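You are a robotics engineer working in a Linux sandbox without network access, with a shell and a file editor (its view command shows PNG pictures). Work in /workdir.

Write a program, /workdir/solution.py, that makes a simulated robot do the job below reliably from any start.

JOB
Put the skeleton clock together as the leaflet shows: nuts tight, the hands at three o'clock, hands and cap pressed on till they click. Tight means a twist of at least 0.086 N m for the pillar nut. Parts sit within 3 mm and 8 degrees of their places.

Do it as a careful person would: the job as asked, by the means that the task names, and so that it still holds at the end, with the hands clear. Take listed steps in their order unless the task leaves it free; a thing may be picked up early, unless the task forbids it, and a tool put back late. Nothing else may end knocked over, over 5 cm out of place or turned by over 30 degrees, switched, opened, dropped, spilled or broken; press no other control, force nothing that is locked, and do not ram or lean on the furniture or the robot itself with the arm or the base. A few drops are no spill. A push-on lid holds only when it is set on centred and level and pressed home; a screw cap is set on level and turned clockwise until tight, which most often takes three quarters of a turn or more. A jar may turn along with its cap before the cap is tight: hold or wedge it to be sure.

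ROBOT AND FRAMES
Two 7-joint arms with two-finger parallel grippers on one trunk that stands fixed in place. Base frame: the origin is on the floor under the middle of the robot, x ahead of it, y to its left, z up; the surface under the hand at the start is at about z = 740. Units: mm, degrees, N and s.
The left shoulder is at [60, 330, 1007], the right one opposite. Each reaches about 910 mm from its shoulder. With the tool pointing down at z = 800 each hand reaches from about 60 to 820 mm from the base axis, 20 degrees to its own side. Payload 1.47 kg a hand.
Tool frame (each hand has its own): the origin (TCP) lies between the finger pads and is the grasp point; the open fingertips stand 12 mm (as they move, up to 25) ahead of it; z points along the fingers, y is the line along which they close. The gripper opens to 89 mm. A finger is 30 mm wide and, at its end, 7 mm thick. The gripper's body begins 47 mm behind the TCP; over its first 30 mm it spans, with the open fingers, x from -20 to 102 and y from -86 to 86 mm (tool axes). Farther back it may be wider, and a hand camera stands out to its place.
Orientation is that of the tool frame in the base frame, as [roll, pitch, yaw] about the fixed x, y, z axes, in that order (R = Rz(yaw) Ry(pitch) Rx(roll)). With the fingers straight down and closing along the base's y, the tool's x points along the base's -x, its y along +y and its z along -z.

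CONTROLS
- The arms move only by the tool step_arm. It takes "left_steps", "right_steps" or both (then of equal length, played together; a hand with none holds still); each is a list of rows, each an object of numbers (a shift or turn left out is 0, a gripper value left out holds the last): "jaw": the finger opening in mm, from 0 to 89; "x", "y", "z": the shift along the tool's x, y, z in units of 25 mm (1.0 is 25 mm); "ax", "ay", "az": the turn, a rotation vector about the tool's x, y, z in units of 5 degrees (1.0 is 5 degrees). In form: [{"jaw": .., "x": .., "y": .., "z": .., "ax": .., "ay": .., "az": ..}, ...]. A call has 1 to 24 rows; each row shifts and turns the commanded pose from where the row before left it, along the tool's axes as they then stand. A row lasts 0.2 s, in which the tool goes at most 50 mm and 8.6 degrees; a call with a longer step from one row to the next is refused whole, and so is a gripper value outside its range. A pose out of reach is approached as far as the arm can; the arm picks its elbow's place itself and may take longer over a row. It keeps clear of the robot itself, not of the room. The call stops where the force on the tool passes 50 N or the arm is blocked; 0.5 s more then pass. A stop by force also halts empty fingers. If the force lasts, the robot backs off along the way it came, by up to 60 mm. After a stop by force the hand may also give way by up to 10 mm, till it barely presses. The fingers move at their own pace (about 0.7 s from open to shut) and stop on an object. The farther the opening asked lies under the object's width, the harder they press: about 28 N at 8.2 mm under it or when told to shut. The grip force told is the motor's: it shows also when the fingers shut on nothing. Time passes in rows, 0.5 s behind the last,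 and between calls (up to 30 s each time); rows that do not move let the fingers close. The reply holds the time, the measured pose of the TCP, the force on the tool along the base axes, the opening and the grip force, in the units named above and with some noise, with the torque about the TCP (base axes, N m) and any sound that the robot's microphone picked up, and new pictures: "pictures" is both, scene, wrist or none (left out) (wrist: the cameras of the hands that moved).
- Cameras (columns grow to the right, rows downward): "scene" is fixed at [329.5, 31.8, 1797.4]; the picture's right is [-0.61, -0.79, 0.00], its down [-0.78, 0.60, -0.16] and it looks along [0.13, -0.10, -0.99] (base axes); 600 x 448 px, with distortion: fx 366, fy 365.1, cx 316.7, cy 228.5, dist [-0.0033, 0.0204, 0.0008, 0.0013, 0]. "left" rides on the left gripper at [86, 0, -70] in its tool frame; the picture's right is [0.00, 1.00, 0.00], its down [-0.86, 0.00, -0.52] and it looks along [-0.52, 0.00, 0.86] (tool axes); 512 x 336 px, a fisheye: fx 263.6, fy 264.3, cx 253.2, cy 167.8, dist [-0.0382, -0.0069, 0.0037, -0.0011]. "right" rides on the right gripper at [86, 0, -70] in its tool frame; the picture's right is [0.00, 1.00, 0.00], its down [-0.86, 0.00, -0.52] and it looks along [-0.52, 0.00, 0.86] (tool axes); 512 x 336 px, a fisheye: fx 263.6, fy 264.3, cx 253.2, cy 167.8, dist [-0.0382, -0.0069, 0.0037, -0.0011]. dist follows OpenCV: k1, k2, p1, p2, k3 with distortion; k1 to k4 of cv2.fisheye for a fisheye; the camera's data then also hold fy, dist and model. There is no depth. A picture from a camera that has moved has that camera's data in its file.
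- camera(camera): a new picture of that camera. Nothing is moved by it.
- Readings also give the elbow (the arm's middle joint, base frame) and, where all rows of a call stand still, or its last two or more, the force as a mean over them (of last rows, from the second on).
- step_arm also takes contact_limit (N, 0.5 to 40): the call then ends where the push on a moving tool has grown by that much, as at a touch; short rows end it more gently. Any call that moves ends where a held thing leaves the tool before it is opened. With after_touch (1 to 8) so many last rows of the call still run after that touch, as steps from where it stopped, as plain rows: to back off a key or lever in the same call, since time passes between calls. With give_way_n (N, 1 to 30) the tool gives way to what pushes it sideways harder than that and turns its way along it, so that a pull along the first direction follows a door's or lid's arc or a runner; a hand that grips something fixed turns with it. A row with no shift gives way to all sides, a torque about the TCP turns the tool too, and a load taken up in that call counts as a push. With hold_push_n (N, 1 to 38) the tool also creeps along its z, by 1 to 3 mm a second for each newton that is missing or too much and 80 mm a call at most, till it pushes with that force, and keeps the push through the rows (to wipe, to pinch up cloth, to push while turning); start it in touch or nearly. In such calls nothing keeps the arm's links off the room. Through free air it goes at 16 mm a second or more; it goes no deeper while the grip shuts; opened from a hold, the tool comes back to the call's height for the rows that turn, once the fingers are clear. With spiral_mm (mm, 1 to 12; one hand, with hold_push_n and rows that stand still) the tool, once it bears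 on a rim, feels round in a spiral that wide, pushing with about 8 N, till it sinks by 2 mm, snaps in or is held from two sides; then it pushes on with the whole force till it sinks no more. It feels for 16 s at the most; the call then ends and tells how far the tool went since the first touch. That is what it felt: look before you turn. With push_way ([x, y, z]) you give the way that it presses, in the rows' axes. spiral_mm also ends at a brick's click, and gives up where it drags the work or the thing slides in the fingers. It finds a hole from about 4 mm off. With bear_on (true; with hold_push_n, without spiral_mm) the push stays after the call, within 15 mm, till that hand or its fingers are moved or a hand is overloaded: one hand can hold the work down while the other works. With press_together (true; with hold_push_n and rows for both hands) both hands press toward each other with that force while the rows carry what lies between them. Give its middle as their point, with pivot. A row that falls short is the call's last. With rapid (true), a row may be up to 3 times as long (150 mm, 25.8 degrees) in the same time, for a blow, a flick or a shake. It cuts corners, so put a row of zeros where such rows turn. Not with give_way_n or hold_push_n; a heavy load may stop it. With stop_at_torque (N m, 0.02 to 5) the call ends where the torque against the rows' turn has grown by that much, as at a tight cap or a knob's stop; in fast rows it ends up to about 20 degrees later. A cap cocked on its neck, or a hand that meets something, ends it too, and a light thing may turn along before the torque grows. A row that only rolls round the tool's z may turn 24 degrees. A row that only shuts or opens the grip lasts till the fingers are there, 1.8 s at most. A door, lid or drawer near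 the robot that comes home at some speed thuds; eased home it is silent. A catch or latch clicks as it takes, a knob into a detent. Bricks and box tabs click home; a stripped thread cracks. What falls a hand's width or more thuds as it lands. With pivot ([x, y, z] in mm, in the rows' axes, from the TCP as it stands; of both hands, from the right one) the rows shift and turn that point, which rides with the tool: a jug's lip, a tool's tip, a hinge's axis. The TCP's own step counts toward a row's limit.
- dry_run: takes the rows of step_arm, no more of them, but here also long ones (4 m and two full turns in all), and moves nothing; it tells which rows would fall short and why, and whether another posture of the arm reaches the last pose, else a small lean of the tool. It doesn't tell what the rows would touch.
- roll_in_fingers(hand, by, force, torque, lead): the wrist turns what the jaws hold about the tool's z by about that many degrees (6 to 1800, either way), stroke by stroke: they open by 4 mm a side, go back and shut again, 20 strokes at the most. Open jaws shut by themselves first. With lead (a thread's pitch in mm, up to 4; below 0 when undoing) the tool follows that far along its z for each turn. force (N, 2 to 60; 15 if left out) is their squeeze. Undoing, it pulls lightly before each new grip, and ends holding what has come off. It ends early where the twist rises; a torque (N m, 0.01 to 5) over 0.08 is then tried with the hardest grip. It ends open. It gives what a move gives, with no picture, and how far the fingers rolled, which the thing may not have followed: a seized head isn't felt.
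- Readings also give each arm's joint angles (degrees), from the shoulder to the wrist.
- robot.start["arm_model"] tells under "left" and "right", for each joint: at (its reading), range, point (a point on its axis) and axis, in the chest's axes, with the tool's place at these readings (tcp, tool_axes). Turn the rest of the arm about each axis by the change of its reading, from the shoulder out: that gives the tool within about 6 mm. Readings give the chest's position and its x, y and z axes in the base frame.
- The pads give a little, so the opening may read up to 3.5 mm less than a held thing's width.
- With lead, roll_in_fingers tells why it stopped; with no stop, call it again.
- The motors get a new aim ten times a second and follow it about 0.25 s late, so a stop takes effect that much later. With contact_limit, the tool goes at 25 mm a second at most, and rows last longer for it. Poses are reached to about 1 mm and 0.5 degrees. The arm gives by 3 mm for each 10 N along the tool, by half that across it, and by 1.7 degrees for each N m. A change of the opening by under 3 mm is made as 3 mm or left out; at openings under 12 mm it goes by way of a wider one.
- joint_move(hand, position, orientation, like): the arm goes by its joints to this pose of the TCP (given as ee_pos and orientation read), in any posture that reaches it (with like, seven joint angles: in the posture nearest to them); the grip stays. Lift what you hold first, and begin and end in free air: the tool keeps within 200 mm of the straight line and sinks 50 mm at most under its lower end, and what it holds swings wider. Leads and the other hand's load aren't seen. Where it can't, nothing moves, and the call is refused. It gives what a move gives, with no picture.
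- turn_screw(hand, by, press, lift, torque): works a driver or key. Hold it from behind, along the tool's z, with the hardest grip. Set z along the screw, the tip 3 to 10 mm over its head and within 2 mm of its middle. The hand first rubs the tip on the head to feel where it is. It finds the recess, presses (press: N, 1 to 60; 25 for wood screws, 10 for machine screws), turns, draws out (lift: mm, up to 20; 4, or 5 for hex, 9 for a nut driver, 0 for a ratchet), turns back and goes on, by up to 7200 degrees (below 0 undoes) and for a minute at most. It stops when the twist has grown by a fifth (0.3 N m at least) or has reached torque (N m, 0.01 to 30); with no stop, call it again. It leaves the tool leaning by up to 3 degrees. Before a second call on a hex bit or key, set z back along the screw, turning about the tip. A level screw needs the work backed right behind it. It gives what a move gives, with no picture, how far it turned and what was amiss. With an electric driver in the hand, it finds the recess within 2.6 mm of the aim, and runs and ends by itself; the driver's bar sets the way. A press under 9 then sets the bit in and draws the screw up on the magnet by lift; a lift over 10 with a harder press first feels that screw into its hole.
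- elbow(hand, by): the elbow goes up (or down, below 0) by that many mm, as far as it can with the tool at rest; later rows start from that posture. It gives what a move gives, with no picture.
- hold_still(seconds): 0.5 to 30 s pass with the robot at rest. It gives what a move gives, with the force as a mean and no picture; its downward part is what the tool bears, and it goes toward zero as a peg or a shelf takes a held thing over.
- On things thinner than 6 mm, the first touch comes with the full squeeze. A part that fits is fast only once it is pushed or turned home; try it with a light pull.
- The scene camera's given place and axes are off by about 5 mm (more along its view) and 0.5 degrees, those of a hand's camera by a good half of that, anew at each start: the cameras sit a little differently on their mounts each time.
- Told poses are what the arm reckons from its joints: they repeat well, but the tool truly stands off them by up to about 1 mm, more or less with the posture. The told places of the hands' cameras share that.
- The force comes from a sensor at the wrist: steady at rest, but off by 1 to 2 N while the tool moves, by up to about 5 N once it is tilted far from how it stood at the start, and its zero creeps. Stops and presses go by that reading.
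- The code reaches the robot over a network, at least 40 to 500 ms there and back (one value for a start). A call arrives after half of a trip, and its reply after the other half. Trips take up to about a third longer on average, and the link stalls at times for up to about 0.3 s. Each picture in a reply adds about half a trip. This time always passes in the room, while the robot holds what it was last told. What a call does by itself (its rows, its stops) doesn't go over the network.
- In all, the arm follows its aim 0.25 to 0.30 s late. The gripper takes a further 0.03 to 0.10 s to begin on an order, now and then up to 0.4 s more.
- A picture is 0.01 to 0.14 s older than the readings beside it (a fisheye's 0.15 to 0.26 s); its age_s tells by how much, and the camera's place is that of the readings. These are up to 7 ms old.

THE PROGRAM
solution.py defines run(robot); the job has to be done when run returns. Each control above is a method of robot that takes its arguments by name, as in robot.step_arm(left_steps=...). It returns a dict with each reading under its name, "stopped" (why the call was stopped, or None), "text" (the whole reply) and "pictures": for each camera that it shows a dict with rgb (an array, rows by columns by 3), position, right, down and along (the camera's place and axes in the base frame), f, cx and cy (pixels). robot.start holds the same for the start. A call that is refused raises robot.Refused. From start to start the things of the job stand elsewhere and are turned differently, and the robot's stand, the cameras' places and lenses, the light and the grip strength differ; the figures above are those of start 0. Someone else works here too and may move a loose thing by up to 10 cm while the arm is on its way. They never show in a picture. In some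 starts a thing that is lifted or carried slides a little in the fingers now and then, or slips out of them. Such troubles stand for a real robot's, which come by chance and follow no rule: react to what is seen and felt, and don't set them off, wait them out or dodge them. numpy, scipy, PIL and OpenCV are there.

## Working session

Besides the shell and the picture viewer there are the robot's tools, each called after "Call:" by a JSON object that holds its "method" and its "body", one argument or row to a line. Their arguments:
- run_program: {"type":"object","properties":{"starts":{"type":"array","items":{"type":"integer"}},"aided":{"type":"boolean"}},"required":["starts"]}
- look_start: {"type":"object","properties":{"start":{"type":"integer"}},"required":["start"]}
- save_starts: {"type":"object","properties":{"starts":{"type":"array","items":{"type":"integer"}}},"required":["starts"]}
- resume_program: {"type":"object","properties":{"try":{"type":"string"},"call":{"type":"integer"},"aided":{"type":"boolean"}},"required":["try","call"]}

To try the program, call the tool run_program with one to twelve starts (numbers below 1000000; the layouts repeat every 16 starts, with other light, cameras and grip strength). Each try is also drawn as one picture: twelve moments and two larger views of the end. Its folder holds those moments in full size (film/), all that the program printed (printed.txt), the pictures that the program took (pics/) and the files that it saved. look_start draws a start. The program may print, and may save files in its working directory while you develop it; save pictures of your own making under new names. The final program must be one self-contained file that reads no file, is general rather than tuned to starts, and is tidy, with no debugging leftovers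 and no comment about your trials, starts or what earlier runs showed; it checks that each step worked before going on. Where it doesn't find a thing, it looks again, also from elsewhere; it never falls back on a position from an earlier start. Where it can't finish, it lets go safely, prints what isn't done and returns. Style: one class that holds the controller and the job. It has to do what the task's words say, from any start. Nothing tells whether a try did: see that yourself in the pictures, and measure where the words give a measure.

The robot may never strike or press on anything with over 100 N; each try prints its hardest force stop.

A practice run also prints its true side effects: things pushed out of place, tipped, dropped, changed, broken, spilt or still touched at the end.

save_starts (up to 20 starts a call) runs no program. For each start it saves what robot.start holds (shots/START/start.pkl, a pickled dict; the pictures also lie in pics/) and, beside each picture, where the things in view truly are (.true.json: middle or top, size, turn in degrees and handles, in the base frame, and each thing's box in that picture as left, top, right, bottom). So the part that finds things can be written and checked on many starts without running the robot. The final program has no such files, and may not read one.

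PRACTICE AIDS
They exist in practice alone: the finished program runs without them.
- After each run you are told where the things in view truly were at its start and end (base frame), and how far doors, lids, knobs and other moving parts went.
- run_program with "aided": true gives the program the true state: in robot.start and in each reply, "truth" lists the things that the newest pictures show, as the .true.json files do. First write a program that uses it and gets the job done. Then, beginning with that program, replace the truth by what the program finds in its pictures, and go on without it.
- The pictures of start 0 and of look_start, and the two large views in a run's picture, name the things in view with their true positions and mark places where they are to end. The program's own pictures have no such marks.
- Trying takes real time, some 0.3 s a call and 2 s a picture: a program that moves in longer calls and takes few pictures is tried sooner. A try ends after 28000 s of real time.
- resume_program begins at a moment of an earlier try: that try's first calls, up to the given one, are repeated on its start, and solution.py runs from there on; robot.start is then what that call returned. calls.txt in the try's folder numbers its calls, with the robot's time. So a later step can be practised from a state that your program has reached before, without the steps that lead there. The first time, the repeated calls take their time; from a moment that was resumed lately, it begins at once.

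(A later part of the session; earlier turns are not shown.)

```bash
cd /workdir; wc -l src/*.py dev/hooks.py; cat mk.sh
```

```text
   75 src/a_geom.py
  117 src/b_arm.py
  130 src/c_shapes.py
  110 src/d_kit.py
  140 src/e_vision.py
  288 src/f_search.py
  136 src/g_plan.py
  585 src/h_job.py
   78 dev/hooks.py
 1659 total
#!/bin/sh
# mk.sh dev [try call] | final
cd /workdir; cat src/[a-h]_*.py > solution.py
if [ "$1" = dev ]; then cat dev/hooks.py >> solution.py; [ -n "$2" ] && echo "RESUME=('$2',$3)" >> solution.py; fi
python -c "import ast;ast.parse(open('solution.py').read())" && wc -l solution.py
```

```bash
cd /workdir; cat src/h_job.py | head -420
```

```text
# ---------------------------------------------------------------- the controller and the job

HOME = {hand: downward((310, 330 * side, 1000), 0) for hand, side in SIDE.items()}
SURVEY_LINES = {'right': (-350, -190, -30), 'left': (130, 290)}
SURVEY_POSTS = ((470, 0), (550, 20), (670, 31), (790, 31))          # the camera's x and the tool's lean
SURVEY_HEIGHT = 1000
WORK_AREA = np.array([[-390, -305], [310, 685]])                    # corners, from the peg board's middle
ROOM = 18.
NUT_TWIST, NUT_PITCH = .15, .8
PECKS = [(0, 0)] + [polar(radius, angle + 25 * radius) for radius in (1.3, 2.6) for angle in range(0, 360, 60)]
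ATTEMPTS = 14


class Clockmaker:
    """Puts the clock together, one arm at a time. A RuntimeError stands for a setback that may be tried again."""

    def __init__(self, robot):
        self.robot, self.state = robot, robot.start
        self.hand = self.aim = self.load = self.clock = None
        self.mounts = {hand: np.eye(4) for hand in SIDE}
        self.fixtures, self.parts, self.steps_left = {}, [], list(STEPS)
        self.barred, self.failed_grips = [], []
        self.surveys, self.clicked = 0, False

    # ------------------------------------------------------------ what is known

    def tool(self):
        axes = Rotation.from_euler('xyz', self.state[self.hand + '_orientation'], degrees=True).as_matrix()
        return frame(self.state[self.hand + '_ee_pos'], axes)

    def jaw(self):
        return self.state[self.hand + '_grip_width']

    def things(self, *without):
        known = [self.clock, *self.fixtures.values(), *self.parts]
        return [thing for thing in known if thing and not any(thing is other for other in without)]

    def forget(self, part):
        self.parts = [other for other in self.parts if other is not part]

    def missing(self):
        names = [step.name for step in self.steps_left]
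        for part in self.parts:
            names.remove(part.name)
        return names

    def work_area(self):
        return WORK_AREA + self.fixtures['peg board'].pose[:2, 3]

    # ------------------------------------------------------------ moving

    def order(self, control, **arguments):
        """Calls one of the robot's controls and tells why it stopped early, if it did."""
        try:
            self.state = getattr(self.robot, control)(**arguments)
        except self.robot.Refused as refusal:
            raise RuntimeError(f'the robot refused {control}: {refusal}') from None
        self.clicked |= any(sound in str(self.state.get('heard')) for sound in ('snap', 'click'))
        if self.state['stopped']:
            self.aim = self.tool()
        return self.state['stopped'] or ''

    def play(self, poses=(), jaw=None, still=0, **options):
        """Takes the working hand through the poses and tells whether a touch ended that."""
        rows = rows_through(self.aim, poses) + [{} for _ in range(still)]
        if jaw is not None:
            rows[0]['jaw'] = float(jaw)
        for first in range(0, len(rows), 24):
            stopped = self.order('step_arm', **{self.hand + '_steps': rows[first:first + 24]}, **options)
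            if self.load and ('left the tool' in stopped or self.jaw() < self.load.width - 4):
                self.aim = self.tool()
                raise RuntimeError(f'the {self.let_go().name} slipped out of the fingers')
            if 'contact_limit' in options and 'as much as was asked' in stopped:
                return True
            if stopped:
                raise RuntimeError(stopped)
        if len(poses):
            self.aim = nudged(poses[-1], .2 * twist_between(poses[-1], self.tool()) * ('contact_limit' not in options))
        return False

    def move(self, goal, step=45., jaw=None, route=None):
        """Goes to the goal, straight or by the route, and checks that it got there."""
        for _ in range(3):
            self.play(route or between(self.hand, self.aim, goal, step), jaw)
            if np.less(gap(self.tool(), goal), (3, 2)).all():
                return
            self.aim, route = self.tool(), None
        raise RuntimeError('the arm fell short of its goal')

    def feel(self, goal, force, step=2.):
        return self.play(between(self.hand, self.aim, goal, step), contact_limit=force)

    def rise(self, height):
        self.move(drawn_in(self.hand, shift(z=height) @ self.aim, 3), 12)

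    def back_off(self, distance):
        self.move(drawn_in(self.hand, self.aim @ shift(z=-distance), 3), 12)

    def set_jaw(self, jaw):
        self.play(jaw=jaw, still=1)

    def travel(self, goal, jaw=None):
        """Goes up, across and down to the goal, by the lowest way that keeps clear of everything."""
        def leg(*stations):
            return [drawn_in(self.hand, pose, 3) for start, end in zip(stations, stations[1:])
                    for pose in between(self.hand, start, end, 35)]

        things, width = self.things(), self.jaw() if jaw is None else jaw
        for inward, height in itertools.product((0, 160), (0, 830, 870, 910, 950, 1000)):
            first, last = (shift(z=max(height - end[2, 3], 0)) @ end for end in (self.aim, goal))
            ways = [shift(x=-inward * (end[0, 3] > 600)) @ end for end in (first, last)] if inward else []
            across = leg(first, *ways, last)
            if all(clearance(pose, width, things, self.load, ROOM) >= ROOM for pose in [first, *across]):
                break
        if height > self.aim[2, 3]:
            self.play(leg(self.aim, first))
        self.move(goal, jaw=jaw, route=across + (leg(last, goal) if height > goal[2, 3] else []))

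    def go_home(self):
        angles = Rotation.from_matrix(HOME[self.hand][:3, :3]).as_euler('xyz', degrees=True)
        self.order('joint_move', hand=self.hand, position=HOME[self.hand][:3, 3].tolist(), orientation=angles.tolist(),
                   like=HOME_JOINTS)
        self.aim = self.tool()

    def park(self):
        self.travel(HOME[self.hand], WIDE_OPEN)
        self.go_home()

    def use(self, hand):
        if hand != self.hand:
            self.park()
            self.hand = hand
            self.aim = self.tool()

    # ------------------------------------------------------------ looking

    def look(self):
        self.play(still=1, pictures='wrist')
        return view_from(self.state['pictures'][self.hand], self.tool(), self.jaw(), self.mounts[self.hand])

    def look_round(self, place, distance=175, angles=((-80, 28), (0, 28), (80, 28))):
        """Views of a place from several sides, each given by the tool's roll and the camera's slant."""
        views, outward = [], heading(place - SHOULDER[self.hand])
        for roll, slant in angles[::-1 if roll_of(self.hand, self.aim) > 0 else 1]:
            for farther, lean in itertools.product((0, 35, 80), range(0, 49, 6)):
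                camera = (shift(*place) @ turn(Z, outward) @ turn(Y, -lean) @ downward((0, 0, 0), roll)
                          @ turn(Y, -slant) @ shift(z=-distance - farther))
                tool = camera @ turn(Y, CAMERA_PITCH) @ shift(*-CAMERA_AT)
                if reachable(self.hand, tool, 14) and clearance(tool, WIDE_OPEN, self.things(), floor=ROOM) > ROOM + 2:
                    self.travel(tool, WIDE_OPEN)
                    views.append(self.look())
                    break
        return views

    def scan(self):
        """Views of the whole table by both hands, from other places each time."""
        views, aside = {}, (0, 55, -45)[self.surveys % 3]
        self.surveys += 1
        for hand in sorted(SIDE, key=lambda hand: hand != self.hand):
            self.use(hand)
            views[hand] = []
            for line, y in enumerate(SURVEY_LINES[hand]):
                for x, lean in SURVEY_POSTS[::-1 if line % 2 else 1]:
                    camera = downward((x - abs(aside) * .7, y + aside, SURVEY_HEIGHT), 0) @ turn(Y, lean)
                    self.travel(drawn_in(hand, camera @ shift(*-CAMERA_AT)), WIDE_OPEN)
                    views[hand].append(self.look())
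        return views

    def find_large_things(self, views):
        """Finds the clock, the peg board, the rack, the dial and the plate, as far as they are still apart."""
        sheet, found = overview(views, np.array([620, 0, TABLE + 14]), (440, 600), 3.5), {}
        left = [step.name for step in self.steps_left]
        for name, shape, height, yaws in (('enamel dial', SHAPES['enamel dial'], 12, [0]),
                                          ('clock', CLOCK, 0, range(0, 45, 5)),
                                          ('peg board', PEG_BOARD, 0, range(0, 360, 4)),
                                          ('front plate', SHAPES['front plate'], 12, range(0, 360, 6)),
                                          ('rack', RACK, 0, range(0, 360, 4))):
            if name not in LARGE or name in left:
                found[name] = find_large(name, shape, TABLE + height, yaws, sheet, views, list(found.values()),
                                         LOOSE if name in LARGE else STANDING)
        return found

    def calibrate_camera(self, survey_views):
        """Finds how the working hand's camera sits on its mount, from views all round the clock."""
        angles = ((-125, 42), (-65, 28), (0, 0), (0, 30), (65, 28), (125, 42))
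        views = self.look_round(self.clock.pose[:3, 3] + 57 * Z, 235, angles)
        _, mount = calibrate([self.clock], views, np.eye(4), (6, 4, 3, 2, 2, 1.4, 1.4, 1, 1))
        self.clock.pose = fit(CLOCK, self.clock.pose, views, STANDING, (), WIDE_SPANS).pose
        flat = [self.fixtures['peg board'], *self.parts]
        for view in survey_views:
            view.pose = view.told @ mount
        for thing in flat:
            thing.pose = fit(thing.shape, thing.pose, views_of(survey_views, middle_of(thing), 5), LOOSE * (1, 1, 0.1, .02, .02, 1),
                             (), WIDE_SPANS).pose
        _, self.mounts[self.hand] = calibrate([self.clock], views + survey_views, mount, (2, 1.4, 1, 1))

    def get_ready(self):
        for self.hand in SIDE:
            self.go_home()
        scans = self.scan()
        views = [*scans['left'], *scans['right']]
        found = self.find_large_things(views)
        self.clock = found['clock']
        self.clock.pose = turned_clock(self.clock, views, ())
        self.fixtures = {'peg board': found['peg board'], 'rack': found['rack'], 'leaflet': find_leaflet(views)}
        for hand in sorted(SIDE, key=lambda hand: hand != self.hand):
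            self.use(hand)
            self.calibrate_camera(scans[hand])
        self.take_stock(views)

    def take_stock(self, views):
        """Renews all that is known from views of the whole table."""
        found = self.find_large_things(views)
        self.fixtures.update({name: found[name] for name in ('peg board', 'rack')})
        self.parts = [part for part in self.parts if part.name in SMALL]
        for name in LARGE:
            if name in found and found[name].share > FAINT:
                self.parts.append(settle_large(found[name], views, self.things()))
        low, high = self.work_area()
        self.review(views, (low + high) / 2, (high - low) / 2, SMALL)

    def spots_in(self, views, centre, half):
        """Busy places in an area that no known thing accounts for."""
        board, (low, high) = self.fixtures['peg board'], self.work_area()
        marks = carry(board.pose, [(*at, 0) for at in PEGS + list(itertools.product((133, -133), (80, -80)))])
        return [spot for spot in busy_spots(views, np.r_[centre, TABLE + 10], half, self.things(*self.parts))
                if (low < spot[:2]).all() and (spot[:2] < high).all()
                and np.linalg.norm((marks - spot)[:, :2], axis=1).min() > 6
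                and not any(covers(thing, spot, 5) for thing in self.things(board))]

    def review(self, views, centre, half, names=()):
        """Checks the small parts known in an area, then looks there for those gone and the named ones, if missing."""
        names = list(names)
        for part in self.parts:
            close = views_of(views, middle_of(part), 4, [self.clock])
            if part.name in SMALL and len(close) > 1 and (np.abs(middle_of(part)[:2] - centre) < half).all():
                self.forget(part)
                result = settle(part.name, part.pose, close, self.things(), tilt_of(part.pose) > 9)
                self.parts += [result] * bool(result.share > FAINT)
                names += [part.name] * bool(result.share <= FAINT)
        wanted = [name for name in self.missing() if name in names]
        if wanted:
            self.parts += search(wanted, self.spots_in(views, centre, half), views, self.things(), self.barred)

    def examine(self, part):
        """Looks closely where a part is thought to be. Gives it as now seen, or None if it isn't there."""
        place = carry(part.pose, part.shape.middle * (.4, .4, 1))
        reach = {hand: min(spare_reach(hand, downward(place + 60 * Z, 0)), 0) + 40 * (hand == self.hand) for hand in SIDE}
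        self.use(max(SIDE, key=reach.get))
        views = self.look_round(place, 175 + 60 * (part.name in LARGE))
        self.forget(part)
        if part.name in LARGE:
            seen = [settle_large(part, views, self.things())]
        else:
            self.review(views, place[:2], (75, 75))
            spots = [place * (1, 1, 0) + (TABLE + 10) * Z] + self.spots_in(views, place[:2], (34, 34))[:3]
            seen = search([part.name], spots, views, self.things(), self.barred, hasty=False)
        if seen and seen[0].share > FAINT:
            self.parts += seen
            return seen[0]
        self.barred.append(part)
        self.review(views, place[:2], (140, 140), [part.name])
        return None

    def locate(self, name):
        """A part of this name, freshly seen from close by; the table is searched again if it is lost."""
        for _ in range(8):
            known = [part for part in self.parts if part.name == name]
            if known:
                part = self.examine(min(known, key=lambda part: tilt_of(part.pose) + part.pose[0, 3] / 20))
                if part:
                    return part
            else:
                if self.surveys % 2 == 0:
                    self.barred = []
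                self.take_stock(sum(self.scan().values(), []))
        raise LookupError(f'the {name} is nowhere to be seen')

    def check_clock(self, view, others):
        """Renews the clock's pose from the working hand's present view."""
        level = shift(*self.clock.pose[:2, 3], TABLE) @ turn(Z, heading(self.clock.pose[:, 0]))
        seen = fit(self.clock.shape, level, [view], STANDING, others)
        if seen.share < CHANCE:
            self.clock.pose = fit(self.clock.shape, level, [view], STANDING, others, (12, 9, *WIDE_SPANS)).pose
            raise RuntimeError('the clock is not where it was')
        self.clock.pose = seen.pose

    # ------------------------------------------------------------ planning

    def seat_of(self, step):
        return self.clock.pose @ step.seat

    def reach_for(self, hand, step):
        """By how many mm this arm reaches beyond what the step needs."""
        tools = np.array([self.seat_of(step) @ grip.pose for grip in straight_grips(step.name)])
        return spare_reach(hand, shift(z=step.entry + 15) @ tools).max()

    def plan_fitting(self, part, step):
        """The best grip with which one hand can take the part straight to its seat, if there is one."""
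        best, bound, grips = None, 60, straight_grips(part.name)
        for hand in SIDE if tilt_of(part.pose) < 10 else ():
            tools = [self.seat_of(step) @ grip.pose for grip in grips]
            seats = [stance(hand, tool, grip.width, self.things(part), (7,))[0]
                     if reachable(hand, shift(z=step.entry + 15) @ tool, 2) else np.inf for tool, grip in zip(tools, grips)]
            for index, grip in enumerate(grips):
                fitting = index if part.name in KEYED else np.argmin(seats)
                cost, tool = seats[fitting] + 1.5 * (hand != self.hand), part.pose @ grip.pose
                if cost < bound and not any(np.less(gap(tool, failed), (8, 20)).all() for failed in self.failed_grips):
                    extra, jaw = stance(hand, tool, grip.width, self.things())
                    if cost + extra < bound:
                        bound, best = cost + extra, Record(hand=hand, grip=grip, jaw=jaw, fitting=grips[fitting].pose)
        return best

    def plan_staging(self, part, *without):
        """The best grip with which to stand the part up elsewhere, if there is one."""
        best = None
        for hand in sorted(SIDE, key=lambda hand: hand != self.hand):
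            best = best_grip(hand, part, self.things(part, *without), best.cost - 2 if best else 70, self.failed_grips) or best
        return best

    def free_place(self):
        """A tool pose that lets the load down on bare table, where the arm that is to fit it can stand over it."""
        part, things, (low, high) = self.load.part, self.things(), self.work_area()
        _, lean, height = setting_down(part.shape, Record(pose=inverse(self.load.pose), width=self.load.width))
        step = next(step for step in self.steps_left if step.name == part.name)
        places = np.array([(x, y, TABLE) for x in np.arange(max(low[0] + 70, 340), high[0] - 140, 25)
                           for y in np.arange(low[1] + 80, high[1] - 200, 25)])
        taken = cKDTree(np.vstack([carry(thing.pose, thing.shape.cloud)[:, :2] for thing in things]))
        room = taken.query(places[:, :2])[0] - part.shape.extent
        above = np.array([downward(place + 90 * Z, 0) for place in places])
        spare = {hand: np.minimum(spare_reach(hand, above), self.reach_for(hand, step) + 35) - 25 * (hand != self.hand)
                 for hand in SIDE}
        costs = (150 / np.clip(room, 1, 80) + np.linalg.norm(places - self.aim[:3, 3], axis=1) / 300
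                 + np.maximum(45 - np.maximum(*spare.values()), 0) / 10 + 99 * (spare_reach(self.hand, above) < 0))
        options = []
        for index in np.argsort(costs)[:40:3]:
            for yaw in range(0, 360, 30):
                tool = downward((0, 0, 0), yaw) @ turn(Y, lean)
                tool[:3, 3] = places[index] + height * Z - carry(tool @ self.load.pose, part.shape.middle) * (1, 1, 0)
                options.append((costs[index] + stance(self.hand, tool, self.load.width, things, (12,))[0]
                                + 50 * (rest_on(things, HUB, shift(*places[index]))[2, 3] > TABLE)
                                + 100 / max(clearance(shift(z=24) @ tool, self.load.width, things, self.load), 1), tool))
        return min(options, key=lambda option: option[0])[1]

    # ------------------------------------------------------------ handling

    def grasp(self, thing, plan):
        """Comes in along the fingers, after a last look, and shuts them; gives the tool pose that was aimed at."""
        self.use(plan.hand)
        tool, wide = thing.pose @ plan.grip.pose, min(plan.grip.width + 26, WIDE_OPEN)
        self.failed_grips.append(tool)
        back = next((back for back in (45, 65, 85) if clearance(tool @ shift(z=-back), wide, self.things()) > 6), 105)
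        self.travel(drawn_in(self.hand, tool @ shift(z=-back), 3), wide)
        seen = fit(thing.shape, thing.pose, [self.look()], STANDING, self.things(thing))
        if seen.share < CHANCE - .05 or gap(seen.pose, thing.pose)[0] > 6:
            raise RuntimeError(f'the {thing.name} has moved')
        round_and_upright = thing.name in SMALL and thing.name not in KEYED and tilt_of(thing.pose) < 9
        thing.pose = frame(seen.pose[:3, 3], (thing if round_and_upright else seen).pose[:3, :3])
        tool = thing.pose @ plan.grip.pose
        self.move(drawn_in(self.hand, tool @ shift(z=5 - back), 1), jaw=plan.jaw)
        self.feel(tool, 4, 2.5)
        if gap(self.tool(), tool)[0] < 3:
            self.set_jaw(0)
            if abs(self.jaw() - plan.grip.width) < 1.8:
                self.failed_grips.pop()
                return tool
            self.set_jaw(plan.jaw)
        self.back_off(30)
        raise RuntimeError(f'the fingers did not get hold of the {thing.name}')

    def pick(self, part, plan):
        aside = inverse(self.grasp(part, plan))
        offset = (inverse(self.tool()) @ inverse(aside))[1, 3]
        self.load = Record(part=part, pose=shift(y=-offset) @ inverse(self.tool()) @ part.pose, width=self.jaw())
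        self.forget(part)
        self.rise(25)

    def let_go(self):
        """Notes that the load is now a loose part again, somewhere under the hand."""
        part, pose, self.load = self.load.part, self.tool() @ self.load.pose, None
        part.pose = rest_on(self.things(), part.shape, upright(pose) if tilt_of(pose) < 50 else pose)
        self.parts.append(part)
        return part

    def set_down(self):
        tool, width = self.free_place(), self.load.width
        self.travel(shift(z=26) @ tool)
        self.move(shift(z=12) @ tool)
        self.feel(shift(z=-1) @ tool, 3, 1.3)
        self.let_go()
        self.play(jaw=width + 12, still=3)
        self.back_off(40)

    def restage(self, part):
        """Stands the part up on a free place, or else first takes away a neighbour that is in the way."""
        plan = self.plan_staging(part)
        if not plan:
            near = sorted((other for other in self.parts if other is not part and other.name in SMALL),
                          key=lambda other: np.linalg.norm(middle_of(other) - middle_of(part)))[:3]
            blocking = next((other for other in near if self.plan_staging(part, other)), None)
            if not blocking and not self.plan_staging(part, *near):
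                self.failed_grips = []
                raise RuntimeError(f'there is no way to grip the {part.name}')
            part = self.examine(blocking or near[0])
            plan = part and self.plan_staging(part)
        if plan:
            self.pick(part, plan)
            self.set_down()

    def draw_clock_near(self):
        """Slides the clock toward an arm if one of its pins is out of reach."""
        worst = min(self.steps_left, key=lambda step: max(self.reach_for(hand, step) for hand in SIDE))
        hand = max(SIDE, key=lambda hand: self.reach_for(hand, worst))
        if self.reach_for(hand, worst) > 8:
            return
        way = unit((SHOULDER[hand] - self.clock.pose[:3, 3]) * (1, 1, 0))
        pull = shift(*way * (14 - self.reach_for(hand, worst)))
        options = [(stance(hand, self.clock.pose @ grip.pose, grip.width, self.things()), grip) for grip in straight_grips('clock')]
```

```bash
cd /workdir; sed -n 421,600p src/h_job.py; cat dev/hooks.py
```

```text
        (_, jaw), grip = min(options, key=lambda option: option[0][0] - (self.clock.pose @ option[1].pose)[:3, 3] @ way / 10)
        self.grasp(self.clock, Record(hand=hand, grip=grip, jaw=jaw))
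        self.move(pull @ self.aim, 3)
        self.clock.pose = pull @ self.clock.pose
        self.set_jaw(jaw)
        self.rise(70)
        views = self.look_round(self.clock.pose[:3, 3] + 57 * Z, 235)
        self.clock.pose = fit(self.clock.shape, self.clock.pose, views, STANDING, (), (9, *WIDE_SPANS)).pose

    # ------------------------------------------------------------ fitting

    def line_up(self, step, fitting):
        """Brings the load over its pin and, from a picture of both, gives the tool pose that seats it."""
        self.travel(shift(z=step.entry + 9) @ self.seat_of(step) @ fitting)
        view, part = self.look(), self.load.part
        seen = fit(part.shape, view.tool @ self.load.pose, [view], np.r_[.9, .7, .4, .01, .03, .025], axes=view.tool[:3, :3])
        if seen.share < CHANCE:
            raise RuntimeError(f'the {part.name} has shifted in the fingers')
        part.pose, self.load.pose = seen.pose, inverse(view.tool) @ seen.pose
        self.check_clock(view, [part, *self.parts])
        seat = self.seat_of(step)
        skew = heading((fitting @ self.load.pose)[:, 0]) if part.name in KEYED else 0
        tool = seat @ turn(Z, -skew) @ fitting
        return shift(*seat[:3, 3] - (tool @ self.load.pose)[:3, 3]) @ tool

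    def height_over(self, tool):
        return self.tool()[2, 3] - tool[2, 3]

    def slide_down(self, tool, lowest, force):
        """Lowers the hand toward a height over the tool pose for as long as it gets on; gives the height reached."""
        for _ in range(12):
            before = self.height_over(tool)
            touched = self.feel(shift(z=lowest) @ tool, force, 2.2 if before - lowest > 12 else 1.1)
            if not touched or before - self.height_over(tool) < .5 or self.height_over(tool) < lowest + 3:
                break
        return self.height_over(tool)

    def lower(self, step, tool):
        """Feels the load onto its pin and down to its seat; gives the tool pose that did it."""
        def turned(pose, yaw):
            foot = (pose @ self.load.pose)[:3, 3]
            return shift(*foot) @ turn(Z, yaw) @ shift(*-foot) @ pose

        wiggle = .8 if step.name in LARGE else 4.
        for index, (x, y) in enumerate(PECKS):
            trial = shift(x, y) @ turned(tool, (0, wiggle, -wiggle)[index % 3] * (step.name == 'enamel dial'))
            self.move(shift(z=step.entry + 6) @ trial)
            self.aim = self.tool()
            self.move(shift(z=step.entry + 3.5) @ trial)
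            if self.slide_down(trial, step.entry - 6, 5) < step.entry - 2.5:
                break
        else:
            raise RuntimeError(f'the {step.name} did not find its pin')
        for yaw in (0, 1, -1, 2, -2):
            tool = turned(trial, yaw * wiggle)
            if yaw:
                self.move(shift(z=self.height_over(tool) + 2.5) @ tool)
            if self.slide_down(tool, -1.5, 8 if step.name not in LARGE else 5) < step.proud + 2:
                return tool
        raise RuntimeError(f'the {step.name} does not go down')

    def tighten(self, tool):
        """Turns the nut until the twist rises, and again until it rises at once."""
        for _ in range(8):
            stopped = self.order('roll_in_fingers', hand=self.hand, by=1500, torque=NUT_TWIST, lead=NUT_PITCH)
            self.aim = self.tool()
            if 'twist' in stopped and self.state['fingers rolled'] < 120:
                return
            if stopped and 'twist' not in stopped:
                raise RuntimeError(stopped)
            self.move(shift(z=2.5) @ tool)
        raise RuntimeError('the nut does not get tight')

    def confirm(self, step, part):
        """Checks in a picture that the part is on its seat, turned as it should be."""
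        view, seat = self.look(), self.seat_of(step)
        guess = shift(z=step.proud * (step.name != 'pillar nut')) @ seat
        seen = fit(part.shape, guess, [view], np.r_[.7, .7, 2, .01, .01, .3], self.things(part))
        off, skew = gap(seen.pose, guess)
        if seen.share < CHANCE or off > 4 or (step.name in KEYED and skew > 5):
            part.pose = seen.pose
            raise RuntimeError(f'the {step.name} is not seen on its seat')

    def press(self, step, tool):
        """Feels the top of a small part with the fingertips, on both sides of its pin; presses a push fit till it clicks."""
        jaw = 0 if step.name == 'centre cap' else 7.5
        top = self.seat_of(step)[2, 3] + SHAPES[step.name].high.max() + tip_at(jaw)
        tool = shift(z=top - tool[2, 3]) @ tool
        self.move(shift(z=6) @ tool)
        self.set_jaw(jaw)
        height = self.slide_down(tool, -3.5, 4)
        for force in (14, 26, 38) if step.name in PUSHED else ():
            if not self.clicked:
                self.play(still=7, hold_push_n=force)
                self.aim = self.tool()
        self.move(shift(z=6) @ tool)
        self.set_jaw(20)
        self.rise(30)
        if not (self.clicked if step.name in PUSHED else abs(height) < 2.4):
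            raise RuntimeError(f'the {step.name} is not home')

    def fit_part(self, step, part, plan):
        self.clicked = False
        self.pick(part, plan)
        tool = self.lower(step, self.line_up(step, plan.fitting))
        self.let_go().pose = self.seat_of(step)
        if step.name == 'pillar nut':
            self.tighten(tool)
        else:
            self.set_jaw(plan.grip.width + 7)
        self.rise(45)
        self.confirm(step, part)
        if step.name in SMALL:
            self.press(step, tool)
        self.forget(part)
        self.clock.shape = joined(self.clock.shape, part.shape, step.seat[:3, 3])

    # ------------------------------------------------------------ the job

    def recover(self):
        """Leaves the working hand empty and in free air."""
        for _ in range(3):
            try:
                self.aim = self.tool()
                if self.load:
                    self.set_down()
                elif self.state[self.hand + '_gripper_force'] > 5:
                    self.set_jaw(self.jaw() + 10)
                return
            except RuntimeError as setback:
                print('Setback:', setback)

    def carry_out(self, step):
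        self.barred, self.failed_grips = [], []
        for _ in range(ATTEMPTS):
            try:
                self.draw_clock_near()
                part = self.locate(step.name)
                plan = self.plan_fitting(part, step)
                if plan:
                    return self.fit_part(step, part, plan)
                self.restage(part)
            except RuntimeError as setback:
                print('Setback:', setback)
                self.recover()
        raise LookupError(f'the {step.name} could not be fitted')

    def assemble(self):
        try:
            self.get_ready()
            while self.steps_left:
                self.carry_out(self.steps_left[0])
                del self.steps_left[0]
            print('The clock is put together.')
        except (LookupError, RuntimeError) as reason:
            print(f'Stopped: {reason}. Not fitted:', ', '.join(step.name for step in self.steps_left))
        try:
            self.recover()
            self.park()
        except RuntimeError as reason:
            print('The arm could not be parked:', reason)


def run(robot):
    Clockmaker(robot).assemble()


# ---- dev hooks
import builtins,pickle,time,traceback,os,sys
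np.set_printoptions(precision=1,suppress=True,linewidth=220)
LOG=open('log.txt','w');DEV=Record(calls=0,shots=[],truth={},me=None,depth=0)
def log(*a): builtins.print(*a,file=LOG,flush=True)
def print(*a):
    log('!!',*a)
    if not str(a[0]).startswith('Setback'): builtins.print(*a)
def ps(T): return f"{T[:3,3].round(1)} y{heading(T[:,0] if tilt_of(T)<9 else T[:,2]):.1f} t{tilt_of(T):.1f}"
def desc(p):
    if not p: return str(p)
    s=f"{p.name} {ps(p.pose)} s{getattr(p,'share',0):.2f}"
    T=[t for t in DEV.truth.get(p.name,[])]
    if T:
        t=min(T,key=lambda t:np.linalg.norm(middle_of(p)-t['centre']));s+=f" (err {(middle_of(p)-t['centre']).round(0)} y{t['yaw']} t{t['tilt']})"
    return s
def hook(name,before=None,after=None):
    old=getattr(Clockmaker,name)
    def new(s,*a,**k):
        if before: before(s,*a,**k)
        r=old(s,*a,**k)
        if after: after(s,r,*a,**k)
        return r
    setattr(Clockmaker,name,new)
def F(s): return np.array(s.state[s.hand+'_wrist_force'])
def stamp(s): return f"[c{DEV.calls} t{s.state['clock']:.0f} cpu{time.process_time():.0f}]"
def _order(s,r,control,**k):
    DEV.calls+=1
    if s.state.get('truth'):
        for n in {t['name'] for t in s.state['truth']}: DEV.truth[n]=[t for t in s.state['truth'] if t['name']==n]
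    if s.state.get('heard'): log('    heard',s.state['heard'])
    if r and 'as much as' not in r: log('    stop',stamp(s),r[:150],F(s))
    if control=='roll_in_fingers': log('    rolled',s.state.get('fingers rolled'),s.state.get('strokes'),ps(s.tool()),s.state[s.hand+'_moment'])
    if 'hold_push_n' in k: log('    push',k['hold_push_n'],ps(s.tool()),F(s))
hook('order',after=_order)
def _look(s,v):
    p=dict(s.state['pictures'][s.hand]);T=s.tool();ok,jpg=cv2.imencode('.png',p.pop('rgb'));p.update(png=jpg,tcp=T[:3,3],R=T[:3,:3],jaw=s.jaw(),hand=s.hand,call=DEV.calls,tag=sys._getframe(2).f_code.co_name,truth=s.state.get('truth'),mount=s.mounts[s.hand])
    v.call=DEV.calls
    with open('shots.pkl','ab') as f: pickle.dump(p,f)
hook('look',after=_look)
def save(s):
    d={k:v for k,v in vars(s).items() if k not in('robot','state')};d['clock']=Record(**{**vars(s.clock),'shape':None}) if s.clock else None
    for k in('parts','barred'): d[k]=[Record(**{**vars(p),'shape':None}) for p in d[k]]
    d['fixtures']={n:Record(**{**vars(p),'shape':None}) for n,p in d['fixtures'].items()}
    with open('states.pkl','ab') as f: pickle.dump((DEV.calls,d),f)
def restore(s,path,call):
    f=open(path,'rb')
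    while True:
        c,d=pickle.load(f)
        if c==call: break
    vars(s).update(d);DEV.calls=call;S={**SHAPES,'peg board':PEG_BOARD,'rack':RACK,'leaflet':LEAFLET,'clock':CLOCK}
    for p in s.things()+s.barred: p.shape=S[p.name]
    s.steps_left=STEPS[len(STEPS)-len(s.steps_left):]
    for st in STEPS[:len(STEPS)-len(s.steps_left)]: s.clock.shape=joined(s.clock.shape,SHAPES[st.name],st.seat[:3,3])
hook('locate',before=lambda s,n:(save(s),log('==',n,stamp(s))))
hook('examine',before=lambda s,p:(save(s),log('  examine',desc(p))),after=lambda s,r,p:log('   ->',s.hand,desc(r),stamp(s)))
hook('calibrate_camera',after=lambda s,r,v:log('calib',s.hand,s.mounts[s.hand][:3,3],np.degrees(rotvec(s.mounts[s.hand][:3,:3])).round(2).tolist(),ps(s.clock.pose),stamp(s)))
hook('take_stock',after=lambda s,r,v:log('stock',stamp(s),*['\n     '+desc(p) for p in s.things()],'\n     missing',s.missing()))
hook('grasp',before=lambda s,t,p:log('  grasp',t.name,p.hand,'w',p.grip.width,'jaw',p.jaw,f"tilt {180-tilt_of(t.pose@p.grip.pose):.0f} roll {roll_of(p.hand,t.pose@p.grip.pose):.0f} cost {getattr(p,'cost',0):.1f}"),after=lambda s,r,t,p:log('   held',s.jaw(),twist_between(r,s.tool())[:3],F(s)))
hook('free_place',after=lambda s,r:log('  place',ps(r@s.load.pose),f'tool tilt {180-tilt_of(r):.0f} roll {roll_of(s.hand,r):.0f}'))
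hook('slide_down',after=lambda s,r,t,l,f:log(f'    slide to {l:.1f}: {r:.1f}',twist_between(t,s.tool())[:2],F(s)))
hook('fit_part',after=lambda s,r,st,p,pl:log('  DONE',desc(p),stamp(s)))
hook('recover',before=lambda s:log('  recover',stamp(s),ps(s.tool()),s.jaw()))
_fit=fit
def fit(shape,guess,views,*a,**k):
    r=_fit(shape,guess,views,*a,**k);who=sys._getframe(1).f_code.co_name
    if who in('grasp','line_up','check_clock','confirm','draw_clock_near'):
        d=twist_between(guess,r.pose);log(f'    {who} c{DEV.calls}',d[:3],np.degrees(d[3:]),f's{r.share:.2f} L{r.length:.0f}')
    return r
RESUME=None
def run(robot):
    s=Clockmaker(robot)
    if RESUME: restore(s,f'/workdir/runs/{RESUME[0]}/states.pkl',RESUME[1]);s.get_ready=lambda:None
    try: s.assemble()
    except Exception: log(traceback.format_exc());builtins.print(traceback.format_exc()[-400:])
    log('end',stamp(s));builtins.print(stamp(s),'setbacks',open('log.txt').read().count('!! Setback'))
```

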